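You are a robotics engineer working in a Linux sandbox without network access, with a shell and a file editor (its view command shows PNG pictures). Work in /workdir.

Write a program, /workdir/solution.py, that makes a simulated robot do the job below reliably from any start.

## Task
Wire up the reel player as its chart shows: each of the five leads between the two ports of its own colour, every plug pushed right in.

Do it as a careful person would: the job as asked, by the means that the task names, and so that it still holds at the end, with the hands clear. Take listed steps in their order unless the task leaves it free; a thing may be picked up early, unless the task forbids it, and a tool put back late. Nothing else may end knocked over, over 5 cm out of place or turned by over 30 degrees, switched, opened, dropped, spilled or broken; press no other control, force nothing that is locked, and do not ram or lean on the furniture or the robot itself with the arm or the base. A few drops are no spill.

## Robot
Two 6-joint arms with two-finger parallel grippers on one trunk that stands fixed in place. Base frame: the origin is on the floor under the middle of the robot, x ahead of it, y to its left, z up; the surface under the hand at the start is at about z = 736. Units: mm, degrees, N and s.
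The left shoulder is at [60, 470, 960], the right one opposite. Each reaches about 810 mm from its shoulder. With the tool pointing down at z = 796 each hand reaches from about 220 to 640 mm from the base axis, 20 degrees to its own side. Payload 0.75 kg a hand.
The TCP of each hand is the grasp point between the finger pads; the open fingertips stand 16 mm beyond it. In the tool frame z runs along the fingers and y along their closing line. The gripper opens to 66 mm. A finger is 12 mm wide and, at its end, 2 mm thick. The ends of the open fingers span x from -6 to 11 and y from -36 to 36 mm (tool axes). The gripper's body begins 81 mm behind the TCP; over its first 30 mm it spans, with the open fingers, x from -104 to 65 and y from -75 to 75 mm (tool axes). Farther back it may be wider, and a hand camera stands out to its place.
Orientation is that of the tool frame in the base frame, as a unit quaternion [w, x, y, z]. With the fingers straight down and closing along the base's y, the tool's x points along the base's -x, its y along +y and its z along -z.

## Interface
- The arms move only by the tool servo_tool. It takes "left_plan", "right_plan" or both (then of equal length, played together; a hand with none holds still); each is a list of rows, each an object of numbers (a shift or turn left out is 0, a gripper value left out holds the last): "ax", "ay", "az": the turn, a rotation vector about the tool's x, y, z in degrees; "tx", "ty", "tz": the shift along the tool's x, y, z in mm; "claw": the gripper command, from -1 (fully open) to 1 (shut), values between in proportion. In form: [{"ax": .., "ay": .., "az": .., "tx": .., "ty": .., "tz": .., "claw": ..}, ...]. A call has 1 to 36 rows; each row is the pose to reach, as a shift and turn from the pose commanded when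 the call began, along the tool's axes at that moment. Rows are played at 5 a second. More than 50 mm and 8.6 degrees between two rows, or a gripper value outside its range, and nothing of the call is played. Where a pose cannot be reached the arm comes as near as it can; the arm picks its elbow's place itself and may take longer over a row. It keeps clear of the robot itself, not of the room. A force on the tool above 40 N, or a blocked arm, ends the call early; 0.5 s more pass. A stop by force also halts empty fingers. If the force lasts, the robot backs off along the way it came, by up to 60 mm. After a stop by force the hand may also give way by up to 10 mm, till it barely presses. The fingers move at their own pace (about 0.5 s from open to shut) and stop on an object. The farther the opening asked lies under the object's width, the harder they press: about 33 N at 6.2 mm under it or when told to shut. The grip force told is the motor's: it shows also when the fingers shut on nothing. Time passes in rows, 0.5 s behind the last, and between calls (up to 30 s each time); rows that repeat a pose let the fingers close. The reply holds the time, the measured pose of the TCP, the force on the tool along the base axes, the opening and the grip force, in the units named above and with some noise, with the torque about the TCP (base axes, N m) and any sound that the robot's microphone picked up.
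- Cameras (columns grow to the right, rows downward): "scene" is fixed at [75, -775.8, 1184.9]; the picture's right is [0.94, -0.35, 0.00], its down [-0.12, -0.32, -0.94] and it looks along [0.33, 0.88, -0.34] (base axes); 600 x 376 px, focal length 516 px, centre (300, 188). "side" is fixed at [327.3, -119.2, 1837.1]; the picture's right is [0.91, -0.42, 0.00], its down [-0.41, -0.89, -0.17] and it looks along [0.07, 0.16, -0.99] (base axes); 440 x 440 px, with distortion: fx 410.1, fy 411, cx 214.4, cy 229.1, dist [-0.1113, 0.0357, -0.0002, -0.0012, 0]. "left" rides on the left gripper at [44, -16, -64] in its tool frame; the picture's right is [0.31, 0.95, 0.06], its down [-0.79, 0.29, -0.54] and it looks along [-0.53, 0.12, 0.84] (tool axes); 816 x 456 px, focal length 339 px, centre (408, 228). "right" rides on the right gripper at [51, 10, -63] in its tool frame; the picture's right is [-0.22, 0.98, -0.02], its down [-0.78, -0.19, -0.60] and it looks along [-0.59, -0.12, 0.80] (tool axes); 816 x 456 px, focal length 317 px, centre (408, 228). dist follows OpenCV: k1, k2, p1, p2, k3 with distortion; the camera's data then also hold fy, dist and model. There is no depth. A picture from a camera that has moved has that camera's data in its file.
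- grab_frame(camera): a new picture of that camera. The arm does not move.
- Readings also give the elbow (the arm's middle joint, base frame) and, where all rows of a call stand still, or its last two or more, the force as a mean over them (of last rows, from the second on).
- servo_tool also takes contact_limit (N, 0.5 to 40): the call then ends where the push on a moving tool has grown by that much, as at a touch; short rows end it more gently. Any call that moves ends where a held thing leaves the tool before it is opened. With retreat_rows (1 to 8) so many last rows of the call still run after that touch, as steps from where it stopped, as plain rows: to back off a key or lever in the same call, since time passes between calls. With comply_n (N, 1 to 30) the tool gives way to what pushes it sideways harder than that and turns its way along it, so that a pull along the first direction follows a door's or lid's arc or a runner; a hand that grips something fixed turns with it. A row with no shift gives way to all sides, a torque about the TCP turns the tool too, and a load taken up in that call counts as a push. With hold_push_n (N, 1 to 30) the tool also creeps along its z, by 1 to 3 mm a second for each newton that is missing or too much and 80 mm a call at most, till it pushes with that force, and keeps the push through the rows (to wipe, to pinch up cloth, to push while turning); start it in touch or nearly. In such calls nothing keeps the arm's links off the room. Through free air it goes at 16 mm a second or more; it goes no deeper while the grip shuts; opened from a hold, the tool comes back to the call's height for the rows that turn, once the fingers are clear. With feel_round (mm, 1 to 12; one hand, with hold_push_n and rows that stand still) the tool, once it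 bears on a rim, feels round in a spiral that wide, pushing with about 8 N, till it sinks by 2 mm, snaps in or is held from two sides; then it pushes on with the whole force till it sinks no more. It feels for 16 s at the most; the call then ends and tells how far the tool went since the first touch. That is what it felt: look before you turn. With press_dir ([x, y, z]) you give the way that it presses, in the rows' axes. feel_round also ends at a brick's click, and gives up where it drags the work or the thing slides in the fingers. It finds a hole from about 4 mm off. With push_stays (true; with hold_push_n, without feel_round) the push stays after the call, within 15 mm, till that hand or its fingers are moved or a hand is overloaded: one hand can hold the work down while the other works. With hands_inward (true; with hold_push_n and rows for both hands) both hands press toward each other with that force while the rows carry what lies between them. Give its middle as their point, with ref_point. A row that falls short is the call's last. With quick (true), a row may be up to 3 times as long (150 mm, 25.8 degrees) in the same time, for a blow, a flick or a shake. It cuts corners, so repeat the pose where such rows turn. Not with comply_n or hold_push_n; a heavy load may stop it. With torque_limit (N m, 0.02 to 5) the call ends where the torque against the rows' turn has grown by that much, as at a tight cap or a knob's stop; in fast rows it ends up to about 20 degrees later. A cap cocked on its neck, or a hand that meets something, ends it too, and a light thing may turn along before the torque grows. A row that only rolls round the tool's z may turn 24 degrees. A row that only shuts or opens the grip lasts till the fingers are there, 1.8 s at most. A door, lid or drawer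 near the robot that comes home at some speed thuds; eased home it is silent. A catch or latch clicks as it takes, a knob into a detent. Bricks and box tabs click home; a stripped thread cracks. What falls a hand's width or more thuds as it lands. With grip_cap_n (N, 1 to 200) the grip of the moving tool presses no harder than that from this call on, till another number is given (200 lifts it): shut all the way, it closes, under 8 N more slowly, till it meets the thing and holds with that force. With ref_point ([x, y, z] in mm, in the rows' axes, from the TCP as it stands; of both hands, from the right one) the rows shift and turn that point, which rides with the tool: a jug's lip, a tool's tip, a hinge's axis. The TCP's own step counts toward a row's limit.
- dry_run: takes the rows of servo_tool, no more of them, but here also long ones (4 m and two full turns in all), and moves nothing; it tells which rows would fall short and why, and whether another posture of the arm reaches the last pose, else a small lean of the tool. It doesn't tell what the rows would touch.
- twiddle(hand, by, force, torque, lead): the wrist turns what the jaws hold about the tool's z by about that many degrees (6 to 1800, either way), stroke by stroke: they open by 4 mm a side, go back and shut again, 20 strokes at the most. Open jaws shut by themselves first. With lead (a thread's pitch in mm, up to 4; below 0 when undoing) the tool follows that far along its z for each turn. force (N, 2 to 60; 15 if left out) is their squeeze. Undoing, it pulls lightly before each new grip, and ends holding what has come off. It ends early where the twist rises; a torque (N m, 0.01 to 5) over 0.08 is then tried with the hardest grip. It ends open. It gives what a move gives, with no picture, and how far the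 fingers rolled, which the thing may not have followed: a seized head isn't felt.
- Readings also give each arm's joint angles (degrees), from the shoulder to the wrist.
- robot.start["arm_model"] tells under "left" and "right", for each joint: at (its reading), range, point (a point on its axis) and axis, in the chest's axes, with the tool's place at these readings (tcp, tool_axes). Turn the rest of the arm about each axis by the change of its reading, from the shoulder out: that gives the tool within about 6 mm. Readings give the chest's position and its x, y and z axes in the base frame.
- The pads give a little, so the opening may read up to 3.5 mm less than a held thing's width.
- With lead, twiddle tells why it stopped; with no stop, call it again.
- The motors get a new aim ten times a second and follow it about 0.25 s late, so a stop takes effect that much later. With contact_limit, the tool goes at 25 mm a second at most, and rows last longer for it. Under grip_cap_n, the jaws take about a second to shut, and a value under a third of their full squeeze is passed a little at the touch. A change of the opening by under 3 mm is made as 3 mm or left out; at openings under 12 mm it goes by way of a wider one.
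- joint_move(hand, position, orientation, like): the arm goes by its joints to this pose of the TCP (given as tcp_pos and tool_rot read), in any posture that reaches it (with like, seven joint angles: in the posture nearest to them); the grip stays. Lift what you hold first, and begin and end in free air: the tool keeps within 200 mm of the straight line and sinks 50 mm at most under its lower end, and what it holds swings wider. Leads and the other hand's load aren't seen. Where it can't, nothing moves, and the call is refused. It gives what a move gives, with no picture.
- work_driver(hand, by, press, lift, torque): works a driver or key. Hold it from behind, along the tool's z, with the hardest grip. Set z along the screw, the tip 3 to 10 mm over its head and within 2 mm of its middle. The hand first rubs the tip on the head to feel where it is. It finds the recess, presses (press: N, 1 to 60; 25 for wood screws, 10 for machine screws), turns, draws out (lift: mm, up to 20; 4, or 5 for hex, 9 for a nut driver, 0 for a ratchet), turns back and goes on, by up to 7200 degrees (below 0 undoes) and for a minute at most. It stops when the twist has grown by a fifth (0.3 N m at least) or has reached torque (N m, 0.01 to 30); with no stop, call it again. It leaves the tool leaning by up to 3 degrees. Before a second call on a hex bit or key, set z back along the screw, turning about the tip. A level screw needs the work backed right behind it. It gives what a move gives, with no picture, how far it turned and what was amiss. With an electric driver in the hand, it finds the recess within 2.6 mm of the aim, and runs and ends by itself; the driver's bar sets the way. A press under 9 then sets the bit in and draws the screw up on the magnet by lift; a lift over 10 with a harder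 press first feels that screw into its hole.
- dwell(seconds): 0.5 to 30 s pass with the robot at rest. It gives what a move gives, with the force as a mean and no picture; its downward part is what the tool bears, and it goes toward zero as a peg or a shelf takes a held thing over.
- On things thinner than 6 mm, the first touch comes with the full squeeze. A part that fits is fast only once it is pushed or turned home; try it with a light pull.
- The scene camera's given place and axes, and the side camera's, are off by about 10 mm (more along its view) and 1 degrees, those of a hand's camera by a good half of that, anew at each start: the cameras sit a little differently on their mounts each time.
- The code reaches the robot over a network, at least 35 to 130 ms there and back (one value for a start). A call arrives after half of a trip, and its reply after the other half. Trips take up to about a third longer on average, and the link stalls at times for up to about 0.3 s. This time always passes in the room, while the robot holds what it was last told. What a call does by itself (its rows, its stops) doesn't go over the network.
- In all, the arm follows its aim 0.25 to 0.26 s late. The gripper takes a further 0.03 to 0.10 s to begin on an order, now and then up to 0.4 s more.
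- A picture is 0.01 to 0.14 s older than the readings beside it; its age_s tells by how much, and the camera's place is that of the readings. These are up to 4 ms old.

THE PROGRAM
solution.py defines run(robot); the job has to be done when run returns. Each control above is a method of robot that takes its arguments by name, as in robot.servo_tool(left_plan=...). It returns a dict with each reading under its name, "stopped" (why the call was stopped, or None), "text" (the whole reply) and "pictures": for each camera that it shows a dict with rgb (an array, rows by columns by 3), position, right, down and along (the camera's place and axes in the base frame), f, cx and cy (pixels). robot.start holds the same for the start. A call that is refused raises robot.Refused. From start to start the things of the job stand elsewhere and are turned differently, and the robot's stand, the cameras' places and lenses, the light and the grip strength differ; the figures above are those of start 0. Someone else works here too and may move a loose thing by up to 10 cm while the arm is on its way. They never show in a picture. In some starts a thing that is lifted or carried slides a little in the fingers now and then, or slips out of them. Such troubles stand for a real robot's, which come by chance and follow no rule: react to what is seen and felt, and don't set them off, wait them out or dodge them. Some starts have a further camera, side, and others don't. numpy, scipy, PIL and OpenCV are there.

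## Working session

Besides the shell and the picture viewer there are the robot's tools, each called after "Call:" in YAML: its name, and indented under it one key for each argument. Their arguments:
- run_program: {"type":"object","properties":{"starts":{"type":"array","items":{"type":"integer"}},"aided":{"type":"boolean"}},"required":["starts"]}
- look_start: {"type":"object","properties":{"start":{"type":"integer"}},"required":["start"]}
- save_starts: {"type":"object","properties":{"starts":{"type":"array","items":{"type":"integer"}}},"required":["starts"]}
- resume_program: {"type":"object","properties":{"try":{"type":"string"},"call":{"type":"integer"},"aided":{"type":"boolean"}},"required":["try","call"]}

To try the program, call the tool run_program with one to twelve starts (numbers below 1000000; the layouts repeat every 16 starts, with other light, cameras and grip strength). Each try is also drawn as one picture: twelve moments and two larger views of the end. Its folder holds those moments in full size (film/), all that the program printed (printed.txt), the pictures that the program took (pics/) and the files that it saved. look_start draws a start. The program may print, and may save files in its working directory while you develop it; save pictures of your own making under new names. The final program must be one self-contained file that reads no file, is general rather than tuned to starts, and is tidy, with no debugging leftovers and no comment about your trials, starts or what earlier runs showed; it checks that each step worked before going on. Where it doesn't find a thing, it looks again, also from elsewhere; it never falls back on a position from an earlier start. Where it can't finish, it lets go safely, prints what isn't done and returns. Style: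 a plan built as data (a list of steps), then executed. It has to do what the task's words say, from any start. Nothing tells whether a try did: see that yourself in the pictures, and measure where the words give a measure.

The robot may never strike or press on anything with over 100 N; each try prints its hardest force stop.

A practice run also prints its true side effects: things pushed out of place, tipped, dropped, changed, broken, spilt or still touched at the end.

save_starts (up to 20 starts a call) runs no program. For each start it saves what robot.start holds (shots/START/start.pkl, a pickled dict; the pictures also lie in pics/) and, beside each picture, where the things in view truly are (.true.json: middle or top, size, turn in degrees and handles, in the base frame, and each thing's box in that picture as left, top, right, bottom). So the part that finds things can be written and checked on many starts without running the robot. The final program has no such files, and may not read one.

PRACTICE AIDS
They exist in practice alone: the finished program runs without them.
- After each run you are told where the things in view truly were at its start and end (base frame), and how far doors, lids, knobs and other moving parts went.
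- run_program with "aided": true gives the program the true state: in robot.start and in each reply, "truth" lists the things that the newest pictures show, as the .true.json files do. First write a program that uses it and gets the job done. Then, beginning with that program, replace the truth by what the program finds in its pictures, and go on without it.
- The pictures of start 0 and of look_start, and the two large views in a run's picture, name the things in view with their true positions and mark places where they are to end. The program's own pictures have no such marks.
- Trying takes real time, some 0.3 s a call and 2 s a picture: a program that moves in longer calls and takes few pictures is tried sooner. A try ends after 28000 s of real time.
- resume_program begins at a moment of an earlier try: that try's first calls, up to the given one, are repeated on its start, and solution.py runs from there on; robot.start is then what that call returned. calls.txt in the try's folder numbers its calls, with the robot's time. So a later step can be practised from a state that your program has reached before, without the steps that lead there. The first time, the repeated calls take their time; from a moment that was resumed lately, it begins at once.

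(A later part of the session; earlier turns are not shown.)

```bash
cd /workdir && ls && wc -l src/* && cat src/50_arm.py src/55_bench.py
```

```text
_lib.py
b3.py
base.py
build.py
c1.py
c10.py
c11.py
c12.py
c13.py
c14.py
c15.py
c2.py
c3.py
c4.py
c5.py
c6.py
c7.py
c8.py
c9.py
d1.py
d2.py
d3.py
d4.py
d5.py
d6.py
d7.py
d8.py
dev
ed.py
kin.py
lg
mkres.py
mont.py
off.py
old
pics
plot.py
runs
shots
show.py
sm
solution.py
src
start0
tx.py
v
  147 src/10_geometry.py
   72 src/20_pictures.py
   63 src/25_fingers.py
  105 src/30_ports.py
   83 src/35_calibration.py
  171 src/40_plugs.py
   86 src/45_spotting.py
  152 src/50_arm.py
   91 src/55_bench.py
  230 src/60_handling.py
  313 src/70_job.py
 1513 total
# ---------------------------------------------------------------- arms

FULL_OPENING = 66.0
# The joints are soft, so each one's aim has to lead it:
SAG = np.radians([0, 2.2, 1.46, 1.96, 0.83, 0]) / 1000  # against the arm's weight, for each millimetre of lever,
STICK = np.radians([0.14, 0.14, 0.32, 0.16, 0.18, 0.12])  # against its friction,
DRAG = np.radians([0, 1.31, 0.09, 0.46, 0.48, 0]) / 1000  # which grows with that lever,
GIVE = np.radians([0.8, 0.33, 0.2, 0.85, 0.45, 1.0]) / 1000  # and for each N mm of further load.
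MOST_LEAD = 75.0  # an arm that trails its aim by much more counts as blocked


class Setback(Exception):
    """A step did not work out."""


class Stopped(Setback):
    """The robot ended a move early."""


class Arm:
    """One arm. Poses given to it and told by it are true ones: the readings, corrected by its calibration."""

    def __init__(self, robot, name):
        self.robot, self.name = robot, name
        self.side = 1 if name == "left" else -1
        self.model = self.chain = Chain(robot.start["arm_model"][name], np.array(robot.start["chest position"]))
        self.correction = np.zeros(len(CORRECTION_SPREAD))
        self.mount = self.told_mount = between(self.chain.tool, told_camera(robot.start["pictures"][name]))
        self.tint = np.ones(3, np.float32)
        self.twin, self.clicked = None, False
        self.read(robot.start)
        self.aim, self.goal, self.heading = self.lead(self.joints), self.joints, np.zeros(6)

    def read(self, reply):
        w, x, y, z = reply[self.name + "_tool_rot"]
        told = pose_from_axes(reply[self.name + "_tcp_pos"], Rotation.from_quat([x, y, z, w]).as_matrix().T)
        self.posture = list(reply[self.name + "_joint angles"])
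        rounded = np.radians(self.posture)[self.chain.moving]
        exact = self.chain.inverse(told, rounded)
        self.joints = rounded if exact is None else exact
        self.opening = reply[self.name + "_width"]
        self.force = np.array(reply[self.name + "_ft_force"])
        self.clicked |= "snap" in (reply.get("heard") or "")

    @property
    def tool(self):
        return self.model.forward(self.joints)

    def mirrored(self, x, y, z, yaw=0, pitch=0, roll=0):
        """A pose that is given for the left arm, for this one."""
        return tool_pose((x, self.side * y, z), self.side * yaw, pitch, self.side * roll)

    def look(self):
        self.read(self.robot.dwell(seconds=0.5))
        return View(self, self.robot.grab_frame(camera=self.name)["pictures"][self.name])

    def lead(self, joints, heading=0.0, force=(0, 0, 0)):
        """The aim that brings the joints here, when they come with this heading and the tool pushes with this force."""
        levers = self.model.jacobian(joints)[:3]
        friction = (STICK + DRAG * abs(levers[2])) * heading
        return self.chain.forward(joints + SAG * levers[2] + friction + GIVE * (force @ levers))

    def bearable(self, force):
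        """The push, slanted away from the shoulder by as much as the soft first joint needs."""
        for slant in np.arange(0, 1, 0.02):
            slanted = force + self.side * slant * np.cross(force, (0, 0, 1))
            if distance(self.lead(self.joints, force=slanted), self.chain.forward(self.joints)) < MOST_LEAD:
                break
        return slanted

    def rest(self):
        """Commands the pose that holds the arm where it is, so that later shifts start from a known aim."""
        self.aim = self.lead(self.joints)
        x, y, z, w = Rotation.from_matrix(self.aim[:3, :3]).as_quat().tolist()
        with contextlib.suppress(self.robot.Refused):
            self.read(self.robot.joint_move(
                hand=self.name, position=self.aim[:3, 3].tolist(), orientation=[w, x, y, z], like=self.posture))
        self.goal, self.heading = self.joints, np.zeros(6)

    def play(self, aims, opening=None):
        for first in range(0, len(aims), 36):
            rows = []
            for aim in aims[first:first + 36]:
                step = unscrew(between(self.aim, aim)) / DEGREES
                rows.append(dict(zip(("tx", "ty", "tz", "ax", "ay", "az"), step.round(4).tolist())))
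                if opening is not None:
                    rows[-1]["claw"] = float(1 - 2 * opening / FULL_OPENING)
            try:
                reply = self.robot.servo_tool(**{self.name + "_plan": rows})
            except self.robot.Refused as refusal:
                self.rest()
                raise Setback(f"a move was refused: {refusal}") from refusal
            self.aim = aim
            self.read(reply)
            if reply["stopped"] or "out of reach" in reply["text"]:
                dbg(' STOPPED', str(reply["stopped"])[:90]) #DBG
                self.rest()
                self.twin.rest()  # a stop changes the aims of both arms
                raise Stopped(reply["stopped"] or "a pose was out of reach")

    def set_fingers(self, opening):
        self.play([self.aim] * 4, opening)

    def follow(self, path, opening=None, force=(0, 0, 0)):
        aims, last = [self.aim], self.joints
        for joints in path:
            self.heading = np.clip(self.heading + (joints - last) / np.radians(0.06), -1, 1)
            self.goal = last = joints
            aims += straight_line(aims[-1], self.lead(joints, self.heading, force), 40)
        self.play(aims[1:], opening)

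    def reach(self, goal, joints):
        joints = self.model.inverse(goal, joints)
        if joints is None:
            raise Setback("a pose is out of reach")
        return joints

    def ease(self, goal):
        """By how many degrees the arm keeps from a stretched elbow and from a straight or rolled-over wrist."""
        joints = self.model.inverse(goal, self.chain.zero)
        if joints is None:
            return -100.0
        elbow, roll, wrist = np.degrees(joints[2:5])
        return min(elbow - 28, (100 - abs(roll)) / 2, wrist - 10)

    def drag(self, goal, direction):
        """The force that the joints' friction takes up when the tool goes through this pose in this direction."""
        joints = self.model.inverse(goal, self.chain.zero)
        if joints is None:
            return 100.0
        jacobian = self.model.jacobian(joints)
        speeds = np.linalg.lstsq(jacobian, np.r_[direction, 0, 0, 0], rcond=None)[0]
        return min(100.0, (STICK + DRAG * abs(jacobian[2])) / GIVE @ abs(speeds))

    def travel(self, goal, opening=None, pace=25.0):
        """Takes the TCP straight through free air to the goal, while the wrist's joints turn evenly."""
        start, end, path = self.model.forward(self.goal), self.reach(goal, self.chain.zero), []
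        count = 2 + int(max(distance(start, goal), 360 * abs(end - self.goal).max()) / pace)
        for part in (1 - np.cos(np.linspace(0, np.pi, count + 1)[1:])) / 2:
            joints, place = self.goal + part * (end - self.goal), (start + part * (goal - start))[:3, 3]
            for _ in range(3):
                error = place - self.model.forward(joints)[:3, 3]
                joints[:3] += np.linalg.lstsq(self.model.jacobian(joints)[:3, :3], error, rcond=0.02)[0]
            path.append(joints)
        self.follow(path, opening)

    def move(self, goal, opening=None, pace=15.0, force=(0, 0, 0)):
        """Shifts and turns the tool evenly to the goal, by pace millimetres a row."""
        path = [self.goal]
        for frame in straight_line(self.model.forward(self.goal), goal, pace):
            path.append(self.reach(frame, path[-1]))
        self.follow(path[1:], opening, force)
# ---------------------------------------------------------------- the bench

DEVICE_HEIGHT, DEVICE_DEPTH, END_DEVICE_HALF_WIDTH = 74.0, 110.0, 38.0
FINGERTIP = np.array([FINGER_MIDDLE, 0, FINGER_END])
FINGER_SECTIONS = np.array([(-81, 22, 4, 40), (-30, 20, 4, 22), (16, 5, 0, 2)])  # z, half width, inner and outer y
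FINGER_ROOM = 7.0  # between a plug and each open finger


def lattice(*marks):
    return np.stack(np.meshgrid(*marks, indexing="ij"), axis=-1)


def hand_points(arm, opening):
    """Points on the fingers, the camera and the near end of the gripper's body, in the tool frame."""
    depths = np.linspace(-81, 16, 30)
    half, inner, outer = (np.interp(depths, FINGER_SECTIONS[:, 0], sizes) for sizes in FINGER_SECTIONS.T[1:])
    finger = np.array([lattice(np.linspace(-x, x, 5), np.linspace(near, far, 4), [z])
                       for x, near, far, z in zip(half, inner, outer, depths)]) + [FINGER_MIDDLE, opening / 2, 0]
    camera = arm.mount[:3, 3] + lattice(*[np.linspace(-12, 12, 4)] * 3)
    body = lattice(np.linspace(-104, 65, 18), np.linspace(-75, 75, 16), [-81])
    return np.vstack([part.reshape(-1, 3) for part in (finger, finger * [1, -1, 1], camera, body)])


class Bench:
    """The table with the row of devices. The row's frame lies on the table, in the line of their fronts."""

    def __init__(self, ports):
        places = np.array([port.frame[:3, 3] for port in ports])
        self.ports = ports
        self.scale = np.sort(np.linalg.norm(np.diff(places, axis=0), axis=1))[:4].mean() / PORT_PITCH
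        self.row = raised(pose(places.mean(axis=0), angles(ports[0].frame)[0]), -PORT_HEIGHT * self.scale)
        self.table = self.row[2, 3]
        self.left, self.right = within(self.row, places[[0, -1]])[:, 1]
        self.kinds = {colour: PlugKind(colour, self.scale) for colour in COLOURS}

    def mate(self, port):
        return next(other for other in self.ports if other.colour == port.colour and other is not port)

    def blocks(self, but):
        """Opposite corners, in the row's frame, of the devices and of the plugs that stick out of them."""
        end = END_DEVICE_HALF_WIDTH * self.scale
        yield (0, self.right - end, -50), (DEVICE_DEPTH, self.left + end, DEVICE_HEIGHT * self.scale)
        for port in self.ports:
            if port.taken and port is not but:
                for part in self.kinds[port.colour].parts[:3]:
                    corners = within(self.row, carry(port.frame, part))
                    yield corners.min(axis=0) - [0, 0, 100], corners.max(axis=0)

    def clearance(self, points, but=None):
        """How far the points keep from the devices, and from the plugs in all ports but one."""
        points = within(self.row, points)
        return min(np.maximum(low - points, points - high).max(axis=-1).min() for low, high in self.blocks(but))

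    def may_lie_at(self, frame):
        place = carry(frame, BODY)
        x, y, _ = within(self.row, place)
        return x < 80 and self.right - 190 < y < self.left + 130 and self.clearance([place + [0, 0, 55]]) > 0

    def loose_plugs(self, view, colour):
        """The plugs of this colour that the picture shows lying on the table."""
        def sight_line(frame):
            return unit(within(view.camera, carry(frame, BODY)))

        ray = view.tool[:3, :3] @ [-0.3, 0, 1]
        centre = view.camera[:3, 3] + ray * (self.table - view.camera[2, 3]) / ray[2]
        seated = [sight_line(port.frame) for port in self.ports if port.taken and port.colour == colour]
        return [match for match in spot_plugs(view, self.kinds[colour], self.table, centre, 210)
                if self.may_lie_at(match.frame)
                and all(np.linalg.norm(sight_line(match.frame) - line) > 0.06 for line in seated)]

    def shadow(self, port, frame):
        """From 0 to 1: how much the cable out of this port hangs over a plug that lies in this frame."""
        x, y, _ = within(port.frame, carry(frame, BODY))
        return np.exp(-(y / 30) ** 2) * np.clip((x + 190) / 120, 0, 1)

    def free_spots(self, views, colour, near):
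        """Frames in which to lay a plug down, facing the row: first those clear of other leads and near a place."""
        places = carry(self.row, lattice(np.arange(-220, -40), np.arange(self.right - 40, self.left + 40), [2.0]))[:, :, 0]
        clutter = np.full(places.shape[:2], 0.3)
        for view in views:
            rgb, shown = plan_view(view, places)
            leads = np.any([lead_mask(rgb, other) > 0.6 for other in COLOURS if other != colour], axis=0)
            clutter[shown & ~leads] = 0
        clutter = ndimage.gaussian_filter(clutter, (16, 14))
        lying = pose((16, 0, self.kinds[colour].height / 2 - 2))
        rated = []
        for place, cluttered in zip(*(grid[40:-30:20, 30:-30:15].reshape(-1, *grid.shape[2:]) for grid in (places, clutter))):
            spot = pose(place, angles(self.row)[0]) @ lying
            shade = sum(self.shadow(port, spot) for port in self.ports if port.taken)
            rated.append((30 * cluttered + shade + distance(spot, near) / 250, spot))
        return [spot for _, spot in sorted(rated, key=lambda pair: pair[0])]
```

```bash
cd /workdir && cat src/60_handling.py
```

```text
# ---------------------------------------------------------------- handling a plug

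CRUISE = 105.0  # height of the fingertips over the table on the way,
CARRY = 66.0  # and with a plug between them
BODY_GRIPS, BOOT_GRIPS = (-13, -17, -21), (-7, -34, -46)  # places along a plug
ENTERED = 2.5  # a tip this deep is past the lead-in of the port
RIM_PUSH, LEAD_IN_PUSH, MOST_PUSH = 12.0, 20.0, 33.0
POKES = ((0, 0), (0, 0), (0, -1.5), (0, 1.5), (1.5, 0), (-1.5, 0), (0, -3), (0, 3))


@dataclass
class Grip:
    """One way to hold a plug: with which hand, at what pitch of the fingers, and where along the plug."""
    hand: "Hand"
    kind: PlugKind
    pitch: float
    along: float

    @property
    def opening(self):
        return self.kind.width + 2 * FINGER_ROOM

    def tool(self, frame):
        """The tool's pose with the fingertips level with the underside of a plug that lies in this frame."""
        height = FINGER_HALF_WIDTH * abs(np.sin(np.radians(self.pitch))) - self.kind.height / 2
        return level(frame @ pose((self.along, 0, 0))) @ tool_pose((0, 0, height), pitch=self.pitch) @ pose(-FINGERTIP)

    def comfort(self, *frames, but=None):
        return min(self.hand.comfort(self.tool(frame), self.opening, but) for frame in frames)

    def merit(self, *frames, but=None):
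        """Best is a roomy grip near the plug's front, in which the joints take little of a push in the last frame."""
        comfort, drag = self.comfort(*frames, but=but), self.hand.arm.drag(self.tool(frames[-1]), frames[-1][:3, 0])
        return min(comfort, 3 * comfort - 8, 15) - abs(self.pitch - 33) / 4 - abs(self.along + 13) / 2 - min(drag, 36) / 2


class Hand:
    """An arm at work on the bench."""

    def __init__(self, arm, bench):
        self.arm, self.bench = arm, bench
        self.grip = None
        self.held = None  # the plug in the tool's frame
        self.push = 0.0

    def clearance(self, tool, opening, but=None):
        return self.bench.clearance(carry(tool, hand_points(self.arm, opening)), but)

    def comfort(self, tool, opening, but=None):
        """Below zero, the pose is out of reach or too close to a device or a plug."""
        return min(self.arm.ease(tool), 4 * (self.clearance(tool, opening, but) - 1))

    def no_lower_than(self, tool, height):
        return raised(tool, max(0, self.bench.table + height - carry(tool, FINGERTIP)[2]))

    def rise(self, height=CRUISE):
        if distance(self.no_lower_than(self.arm.tool, height), self.arm.tool) > 8:
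            self.arm.move(self.no_lower_than(self.arm.tool, height))

    def go(self, tool):
        """Takes the empty hand there; on a long way it keeps above everything."""
        if distance(self.arm.tool, tool) > 90 or np.linalg.norm(unscrew(between(self.arm.tool, tool))[3:]) > 0.6:
            self.rise()
            if distance(self.no_lower_than(tool, CRUISE), tool) > 8:
                self.arm.travel(self.no_lower_than(tool, CRUISE), FULL_OPENING)
        self.arm.travel(tool, FULL_OPENING)

    def stand(self, frame, pitch, height, side=0):
        """A pose that shows the frame's origin just short of the fingertips, as near to this pitch and height as may be."""
        for lift, lean in sorted(itertools.product((0, 20, 40), range(-40, 41, 5)), key=lambda pair: pair[0] + abs(pair[1])):
            back = (height + lift) * np.tan(np.radians(min(pitch + lean + 8, 42)))
            tool = level(frame) @ tool_pose((-back, side, height + lift), pitch=pitch + lean) @ pose(-FINGERTIP)
            if pitch + lean <= 55 and self.arm.ease(tool) > 0 and self.clearance(tool, FULL_OPENING) > 7:
                return tool
        return None

    def look_at(self, frame, pitch, height, side=0):
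        tool = self.stand(frame, pitch, height, side)
        if tool is None:
            raise Setback("there is no place to look from")
        self.go(tool)
        return self.arm.look()

    def look_at_port(self, port, pitch):
        """Near pictures of a port, and its sightings in them; a plug that sticks in it hides it."""
        views = [self.look_at(port.frame @ pose((-8, 0, 0)), pitch, 28, side) for side in (16, -16)]
        return views, [seen for view in views for seen in sight_ports(view) if distance(pose(seen.place), port.frame) < 15]

    def measure_port(self, port, pitch):
        """The port's frame as this hand sees it when it is turned as for plugging."""
        _, sightings = self.look_at_port(port, pitch)
        frame = refined_frame(port, sightings, self.bench.scale) if sightings else port.frame
        dbg(' port', len(sightings), within(port.frame, frame[:3, 3])) #DBG
        return frame

    def measure_plug(self, kind, frame, pitch):
        """A loose plug's frame, seen from close by from above and from both sides; None if it isn't there."""
        views = []
        for lean, height, side in ((min(pitch, 10), 64, 0), (pitch, 52, 20), (pitch, 52, -20)):
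            views.append(self.look_at(frame @ kind.middle, lean, height, side))
            match = kind.fit(views, frame, (3, 3, 2, 12, 5, 5))
            dbg(' plug', six(between(frame, match.frame)), '%.2f %.2f' % (match.support, match.visible)) #DBG
            if match.support > 0.45:
                frame = match.frame
        dbg(' lies', six(between(self.bench.row, frame))) #DBG
        REC.note(plug=(kind.colour, frame)) #DBG
        return frame if match.support > 0.52 else None

    def take(self, grip, frame):
        """Lowers the open fingers over a plug and shuts them."""
        arm, kind, goal = self.arm, grip.kind, grip.tool(frame)
        self.grip, self.push = grip, 0.0
        arm.travel(self.no_lower_than(raised(goal, 20), 56), grip.opening)
        arm.move(raised(goal, 8), pace=8)
        arm.move(goal, pace=2.5)
        match = kind.fit([arm.look()], frame, (1.0, 1.0, 0.5, 10, 2, 2))
        dbg(' astride', carry(arm.tool, FINGERTIP) - carry(goal, FINGERTIP), arm.force.round(), six(between(frame, match.frame)), '%.2f' % match.support) #DBG
        frame = match.frame if match.support > 0.6 else frame
        if carry(arm.tool, FINGERTIP)[2] > carry(goal, FINGERTIP)[2] + 6:
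            raise Setback("something keeps the fingers from the plug")
        arm.set_fingers(0)
        lying = grip.tool(np.eye(4)) @ between(arm.tool, frame)
        self.held = between(grip.tool(np.eye(4)), pose(lying[:3, 3] * [1, 0, 1], *angles(lying) * [0, 1, kind.round]))
        dbg(' shut', arm.opening, '%.1f' % (arm.opening - kind.width), six(grip.tool(np.eye(4)) @ self.held)) #DBG
        if not self.holds_something():
            raise Setback("the fingers shut on nothing")

    def holds_something(self):
        return self.held is not None and self.arm.opening > 1.5

    def lift(self):
        """Draws the held plug away from the devices, and from under their plugs, and lifts it."""
        ends = carry(between(self.bench.row, self.arm.tool @ self.held), [(self.grip.kind.tip, 0, 0), (-40, 0, 0)])
        back = np.clip(ends[:, 0].max() + 50, 0, 130)
        self.arm.move(raised(self.arm.tool, 8), pace=4)
        self.arm.move(pose(self.bench.row[:3, :3] @ [-back, 0, 6]) @ self.arm.tool, pace=7)
        self.rise(CARRY)

    def carry_over(self, tool):
        self.arm.travel(self.no_lower_than(tool, CARRY), pace=10)

    def measure_hold(self):
        """Sees how the plug sits in the fingers now."""
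        kind, view = self.grip.kind, self.arm.look()
        if abs(self.arm.opening + 1.2 - kind.width) > 2.5:
            raise Setback("the fingers don't hold the plug's body alone")
        roll = 12 if kind.round else 2
        near = kind.fit([view], self.held, (1.0, 0.3, 0.8, roll, 3, 0.7), held=True)
        far = kind.fit([view], self.held, (5, 0.3, 3, roll, 10, 0.7), held=True)
        match = far if far.support > near.support + 0.08 else near
        dbg(' held', six(self.grip.tool(np.eye(4)) @ match.frame), '%.2f %.2f' % (near.support, far.support)) #DBG
        if match.support > 0.45:
            self.held = match.frame
        REC.note(held=(kind.colour, self.held)) #DBG

    def holding(self, frame):
        """The tool's pose that brings the held plug into this frame; a round one may stay rolled."""
        roll = angles(self.grip.tool(np.eye(4)) @ self.held)[2] if self.grip.kind.round else 0
        return frame @ pose(roll=roll) @ np.linalg.inv(self.held)

    def tip(self, socket):
        """Where the end of the held plug is in the port's frame."""
        return within(socket, carry(self.arm.tool @ self.held, (self.grip.kind.tip, 0, 0)))

    def bring_tip(self, socket, depth, across, pace=2.5, push=0.0):
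        goal, self.push = self.holding(socket @ pose((depth - self.grip.kind.tip, *across))), push
        self.arm.move(goal, pace=pace, force=self.arm.bearable(push * socket[:3, 0]))
        if depth > -4: dbg('   ', push, self.tip(socket), angles(between(socket, self.arm.tool @ self.held))[:2], (self.arm.force @ socket[:3, :3]).round().astype(int), 'click' * self.arm.clicked) #DBG
        return self.tip(socket)[0]

    def strays(self, socket, across):
        return np.linalg.norm(self.tip(socket)[1:] - across) > 3

    def enter(self, socket, across):
        """Sets the tip into the port's mouth, and pushes till it has slid down the lead-in."""
        self.bring_tip(socket, -11, across, pace=5)
        self.measure_hold()
        if self.comfort(self.holding(socket), self.arm.opening) < -4:
            raise Setback("the plug sits badly in the fingers")
        self.bring_tip(socket, -7, across)
        depth = self.bring_tip(socket, 1.0, across, pace=1.5)
        while depth < ENTERED and self.push < (RIM_PUSH if depth < 1 else LEAD_IN_PUSH) and not self.strays(socket, across):
            depth = self.bring_tip(socket, depth + 1.5, across, push=self.push + 2)
        if depth < ENTERED:
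            self.bring_tip(socket, depth, self.tip(socket)[1:])

    def press(self, socket):
        """Pushes along the port's axis, harder where the plug sticks, till it has clicked and goes no deeper."""
        depth, *across = self.tip(socket)
        while not self.arm.clicked and self.push < MOST_PUSH:
            before, depth = depth, self.bring_tip(socket, depth + 2, across, push=max(self.push, 5))
            self.push += 3 if depth < before + 0.8 else 1
            if depth > self.grip.kind.tip + 4 or self.strays(socket, across):
                break
        last_push = self.push - 2
        for _ in range(3 if self.arm.clicked else 0):
            before, depth = depth, self.bring_tip(socket, depth + 1.5, across, push=last_push)
            if depth < before + 0.3:
                break
        dbg(' PRESS', self.grip.kind.colour, self.arm.name, self.grip.pitch, 'push', last_push, self.tip(socket) - [self.grip.kind.tip, 0, 0], self.arm.clicked) #DBG
        self.bring_tip(socket, depth, across)

    def insert(self, socket):
        """Puts the held plug into the port as far as it goes with this grip; tells whether it clicked."""
        self.arm.clicked = False
        for across in POKES:
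            with contextlib.suppress(Stopped):
                if self.tip(socket)[0] < ENTERED:
                    self.enter(socket, across)
                if self.tip(socket)[0] >= ENTERED:
                    self.press(socket)
            if self.tip(socket)[0] >= ENTERED:
                return self.arm.clicked
        raise Setback("the plug does not go into the port")

    def let_go(self):
        """Opens the fingers a little and lifts them clear."""
        self.arm.heading = np.zeros(6)
        self.arm.follow([self.arm.joints] * 2)
        self.arm.set_fingers(self.grip.opening)
        self.held = self.grip = None
        self.arm.move(pose((-4, 0, 26)) @ self.arm.tool, pace=6)

    def lay_down(self, spot):
        goal = self.grip.tool(spot)
        self.carry_over(goal)
        self.arm.move(raised(goal, 10), pace=8)
        self.arm.move(raised(goal, 1), pace=3)
        self.let_go()
        self.rise()
```

```bash
cd /workdir && cat src/70_job.py
```

```text
# ---------------------------------------------------------------- the job

# Poses of the left hand, mirrored for the right one: x, y, z, yaw, pitch, roll.
PARKED = (330, 330, 1000)
FINGER_LOOKOUTS = ((340, 150, 830), (320, 60, 850), (330, 240, 850))
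PORT_LOOKOUTS = (
    (350, 260, 930, 10, 15, 0), (380, 250, 890, -30, 25, -15), (370, 170, 900, 25, 35, 15),
    (400, 110, 880, 20, 40, -20), (370, 130, 960, -5, 5, 0), (400, 60, 880, -30, 35, 15),
    (400, 0, 880, -10, 45, 0), (420, 120, 850, 0, 45, 0), (420, 270, 860, 10, 25, 10))
# Looks at the table: how far before the row, how far along it from its right end, yaw, height.
SURVEY = tuple((120, part, 0, 190) for part in (0.9, 0.63, 0.37, 0.08))
SEARCH = SURVEY + tuple((out, part, yaw, 160) for out, yaw in ((60, 25), (170, -25)) for part in np.linspace(0, 0.9, 5))
SEATED = 2.2  # a plug that seems to stand out by less looks right in
ENOUGH_PUSHES, MOST_PUSHES = 3, 5  # on a plug that gives no click


class Job:
    def __init__(self, robot):
        self.arms = [Arm(robot, name) for name in ("left", "right")]
        self.arms[0].twin, self.arms[1].twin = self.arms[::-1]
        self.hands, self.bench = [], None
        self.loose = {colour: [] for colour in COLOURS}  # where plugs were last seen lying
        self.mirages = []  # where a closer look showed no plug
        self.table_views = []
        self.port = None  # the port that is being worked on
        self.checked = set()  # ports whose plugs have been seen right in since a lead was last handled

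    def clear_hands(self, but=None):
        for arm in self.arms:
            if arm is not but and distance(arm.tool, arm.mirrored(*PARKED)) > 30:
                for hand in self.hands:
                    if hand.arm is arm:
                        hand.rise()
                arm.travel(arm.mirrored(*PARKED), FULL_OPENING)

    def use(self, hand):
        self.clear_hands(but=hand.arm)
        return hand

    def look_from(self, arm, stand):
        self.clear_hands(but=arm)
        arm.travel(arm.mirrored(*stand), FULL_OPENING)
        return arm.look()

    def find_fingers(self, arm):
        for stand in FINGER_LOOKOUTS:
            views = [self.look_from(arm, stand)]
            for opening in (44, 22, 12):
                arm.set_fingers(opening)
                views.append(arm.look())
            mount = locate_camera(views, arm.told_mount)
            if mount is not None:
                arm.mount = mount
                return
        raise Setback("the fingers don't show in the pictures")

    def find_ports(self):
        sightings = []
        for arm in self.arms[::-1]:
            views = [self.look_from(arm, stand) for stand in PORT_LOOKOUTS]
            arm.tint = colour_cast(views)
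            sightings += [seen for view in views for seen in sight_ports(view)]
        ports = gather_ports(sightings)
        if len(ports) < 2 * len(COLOURS):
            raise Setback("not all ports were seen")
        misfit = calibrate(self.arms, ports, (100, 20, 1.5))
        self.bench = Bench(ports)
        self.hands = [Hand(arm, self.bench) for arm in self.arms]
        dbg('cal', misfit, [len(p.sightings) for p in ports], self.bench.scale, six(ports[4].frame)) #DBG
        REC.note(cal=[(a.correction, a.mount, a.tint) for a in self.arms], ports=[(p.colour, p.frame) for p in ports], scale=self.bench.scale) #DBG

    def look_over(self, place, yaw=0, height=190):
        """A picture of the table round a place, by the hand on that side."""
        hand = self.use(self.hands[int(place[1] < 0)])
        view = hand.look_at(pose(place, angles(self.bench.row)[0] + yaw), 5, height)
        self.table_views.append(view)
        return view

    def table_place(self, out, part):
        return carry(self.bench.row, (-out, self.bench.right + part * (self.bench.left - self.bench.right), 0))

    def find_plugs(self):
        views = [self.look_over(self.table_place(out, part), *how) for out, part, *how in SURVEY]
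        for colour in COLOURS:
            matches = distinct([match for view in views for match in self.bench.loose_plugs(view, colour)])
            self.loose[colour] = [match.frame for match in matches[:2]]
            dbg(colour, brief(self.bench, matches)) #DBG

    def nearest_first(self, frames, port):
        """Plugs of one lead, first the one that lies on this port's side."""
        toward = port.frame[:3, 3] - self.bench.mate(port).frame[:3, 3]
        return sorted(frames, key=lambda frame: -frame[:3, 3] @ toward)

    def find_plug(self, port):
        """Where the loose plug for this port lies now."""
        expected = (self.nearest_first(self.loose[port.colour], port) or [port.frame @ pose((-100, 0, -35))])[0]
        looks = [(self.table_place(out, part), *how) for out, part, *how in SEARCH]
        looks = [(carry(expected, BODY),)] + sorted(looks, key=lambda look: distance(pose(look[0]), expected))
        wanted, matches, self.table_views = 1 if self.bench.mate(port).taken else 2, [], []
        for look in looks:
            try:
                view = self.look_over(*look)
            except Setback:
                continue
            matches = distinct(matches + self.bench.loose_plugs(view, port.colour))
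            dbg(' spot', brief(self.bench, matches)) #DBG
            trusted = [match for match in matches if all(distance(match.frame, frame) > 8 for frame in self.mirages)]
            if len(trusted) >= wanted or any(distance(match.frame, expected) < 20 for match in trusted):
                matches = trusted
                break
        if not matches:
            raise Setback("no loose plug is to be seen")
        matches.sort(key=lambda match: distance(match.frame, expected) / 1000 - match.support)
        self.loose[port.colour] = self.nearest_first([match.frame for match in matches[:wanted]], port)
        return self.loose[port.colour][0]

    def measure_plug(self, grip, frame):
        exact = self.use(grip.hand).measure_plug(grip.kind, frame, grip.pitch)
        if exact is None:
            self.mirages.append(frame)
            raise Setback("the plug is not where it was seen")
        return exact

    def best_grip(self, colour, frames, hands=None, pitches=range(10, 51, 5), places=BODY_GRIPS, but=None):
        grips = (Grip(hand, self.bench.kinds[colour], pitch, along)
                 for hand, pitch, along in itertools.product(hands or self.hands, pitches, places))
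        return max(grips, key=lambda grip: grip.merit(*frames, but=but))

    def spot_for(self, grip, port, near):
        """A free place on the table that this grip reaches, if possible one from which the plug can go to its port."""
        spots = [spot for spot in self.bench.free_spots(self.table_views, port.colour, near) if grip.comfort(spot) > 2]
        for spot in spots[:80]:
            onward = self.best_grip(port.colour, (spot, port.frame), pitches=range(15, 51, 10), places=BODY_GRIPS[:1])
            if onward.comfort(spot @ pose(yaw=-15), spot @ pose(yaw=15), port.frame) > 8:
                return spot
        return min(spots, key=lambda spot: distance(spot, port.frame), default=None)

    def shift_plug(self, frame, port):
        """Lays a plug that is hard to take, or too far from its port, down in a better place."""
        between_them = pose((frame[:3, 3] + carry(port.frame, (-140, 0, -35))) / 2)
        self.look_over(between_them[:3, 3])
        ways = dict(pitches=range(-20, 51, 10), places=BODY_GRIPS[::2] + BOOT_GRIPS)
        grip = self.best_grip(port.colour, [frame], **ways)
        frame = self.measure_plug(grip, frame)
        grip = self.best_grip(port.colour, [frame], [grip.hand], **ways)
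        spot = self.spot_for(grip, port, between_them)
        dbg(' RELAY', grip.hand.arm.name, grip.pitch, grip.along, '%.0f' % grip.comfort(frame), None if spot is None else six(between(self.bench.row, spot))) #DBG
        if spot is None or grip.comfort(frame) < -8:
            raise Setback("the plug can't be reached")
        grip.hand.take(grip, frame)
        grip.hand.lift()
        self.loose[port.colour][0] = spot
        grip.hand.lay_down(spot)

    def plug_in(self, port):
        for _ in range(3):
            frame = self.find_plug(port)
            grip = self.best_grip(port.colour, (frame, port.frame))
            if grip.comfort(frame, port.frame) > 4 and not port.awkward:
                break
            port.awkward = False
            self.shift_plug(frame, port)
        else:
            raise Setback("the plug can't be brought within reach")
        hand = self.use(grip.hand)
        socket = hand.measure_port(port, grip.pitch)
        frame = self.measure_plug(grip, frame)
        grip = self.best_grip(port.colour, (frame, socket), [hand])
        dbg(' grip', hand.arm.name, grip.pitch, grip.along, '%.0f' % grip.comfort(frame, socket)) #DBG
        port.awkward = True
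        if grip.comfort(frame, socket) < 0:
            raise Setback("there is no room to take the plug")
        hand.take(grip, frame)
        hand.lift()
        port.awkward = False
        hand.carry_over(hand.holding(socket @ pose((-grip.kind.tip - 25, 0, 0))))
        hand.measure_hold()
        self.push_in(hand, port, socket)
        del self.loose[port.colour][0]

    def push_in(self, hand, port, socket):
        port.taken = False
        port.pressed = hand.insert(socket)
        port.taken = True
        hand.let_go()

    def inspect(self, grip, port):
        """The frame of the plug that sticks in this port."""
        kind, hand = grip.kind, self.use(grip.hand)
        views, sightings = hand.look_at_port(port, min(grip.pitch, 25))
        if sightings:
            port.taken = False
            raise Setback("the plug has come out")
        guesses = (pose(), pose((-kind.tip / 2, 0, 0)), pose(pitch=12) @ pose((-kind.tip, 0, 0)))
        roll = 20 if kind.round else 2
        match = max((kind.fit(views, port.frame @ guess, (2, slack, slack, roll, 3 * slack, 3 * slack))
                     for guess, slack in zip(guesses, (0.4, 0.6, 2.0))), key=lambda match: match.support)
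        dbg(' seated', port.colour, hand.arm.name, six(between(port.frame, match.frame)), '%.2f %.2f' % (match.support, match.visible)) #DBG
        if match.support < 0.4:
            raise Setback("neither the port nor a plug in it is to be seen")
        return match.frame

    def connect(self, port):
        """Sees to it that a plug is right in this port."""
        if port in self.checked:
            return
        self.port = port
        if not port.taken:
            self.checked.clear()
            self.plug_in(port)
        grip = self.best_grip(port.colour, [port.frame], but=port)
        for pushes in range(MOST_PUSHES):
            frame = self.inspect(grip, port)
            if within(port.frame, frame[:3, 3])[0] > -SEATED and (port.pressed or pushes >= ENOUGH_PUSHES):
                port.pressed = True
                self.checked.add(port)
                return
            self.checked.clear()
            grip.hand.take(grip, frame)
            self.push_in(grip.hand, port, port.frame)
        raise Setback("the plug does not go right in")

    def recover(self):
        """Empties the hands: a plug is left in its port if it sticks there, else it is laid on the table."""
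        for hand in self.hands:
            with contextlib.suppress(Setback):
                if hand.holds_something():
                    depth, *across = hand.tip(self.port.frame)
                    self.port.taken = depth > ENTERED and np.linalg.norm(across) < 5
                    if not self.port.taken:
                        hand.lift()
                        spot = self.spot_for(hand.grip, self.port, hand.arm.tool)
                        if spot is not None:
                            self.loose[self.port.colour][:1] = [spot]
                            hand.lay_down(spot)
            with contextlib.suppress(Setback):
                if hand.grip:
                    hand.let_go()

    def order(self):
        """The ports in an order in which a plugged lead covers few loose plugs and does not cross itself."""
        plugs = {port: self.nearest_first(self.loose[port.colour], port)[:1] for port in self.bench.ports}

        def hindrance(port):
            shade = sum(self.bench.shadow(port, frame) for other in plugs if other is not port for frame in plugs[other])
            for frame in plugs[port]:
                way = within(port.frame, frame[:3, 3])[1]
                shade += abs(way) / 1000
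                for other in plugs.get(self.bench.mate(port), ()):
                    shade += 3 * (0 < within(port.frame, other[:3, 3])[1] / way < 1)
            return shade

        ports = []
        while plugs:
            ports.append(min(plugs, key=hindrance))
            del plugs[ports[-1]]
        return ports


# ---------------------------------------------------------------- the plan


@dataclass
class Step:
    title: str
    action: object
    arguments: tuple = ()
    tries: int = 2


def survey_plan(job):
    return [*(Step(f"steady the {arm.name} arm", arm.rest) for arm in job.arms),
            *(Step(f"find the {arm.name} fingers", job.find_fingers, (arm,)) for arm in job.arms),
            Step("find the ports", job.find_ports)]


def wiring_plan(job):
    """Each port is connected, and then all are gone over till none has needed a hand."""
    ports = job.bench.ports
    return [Step(f"plug the {port.colour} lead into port {ports.index(port) + 1} from the left", job.connect, (port,), 3)
            for port in job.order() + 3 * ports]


def execute(plan, job):
    """Runs the steps, each again after a setback; gives the reason for each one that is not done."""
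    undone = {}
    for step in plan:
        for _ in range(step.tries):
            if not any(a in job.checked for a in step.arguments): dbg('STEP', *[job.bench.ports.index(a) if isinstance(a, Port) else '' for a in step.arguments], step.title[:18]) #DBG
            if job.bench: REC.note(taken=[p.taken for p in job.bench.ports], loose=job.loose) #DBG
            try:
                step.action(*step.arguments)
                undone.pop(step.title, None)
                break
            except Setback as setback:
                dbg('SETBACK', setback) #DBG
                undone[step.title] = str(setback)
                job.recover()
    return undone


def run(robot):
    robot = Rec(robot) #DBG
    job = Job(robot)
    undone = execute(survey_plan(job), job)
    if job.bench:
        undone |= execute([Step("find the plugs", job.find_plugs)], job)
        undone |= execute(wiring_plan(job), job)
    else:
        undone["plug in the five leads"] = "the ports were not found"
    undone |= execute([Step("clear the hands", job.clear_hands)], job)
    for title, reason in undone.items():
        print(f"Not done: {title} ({reason})")
```

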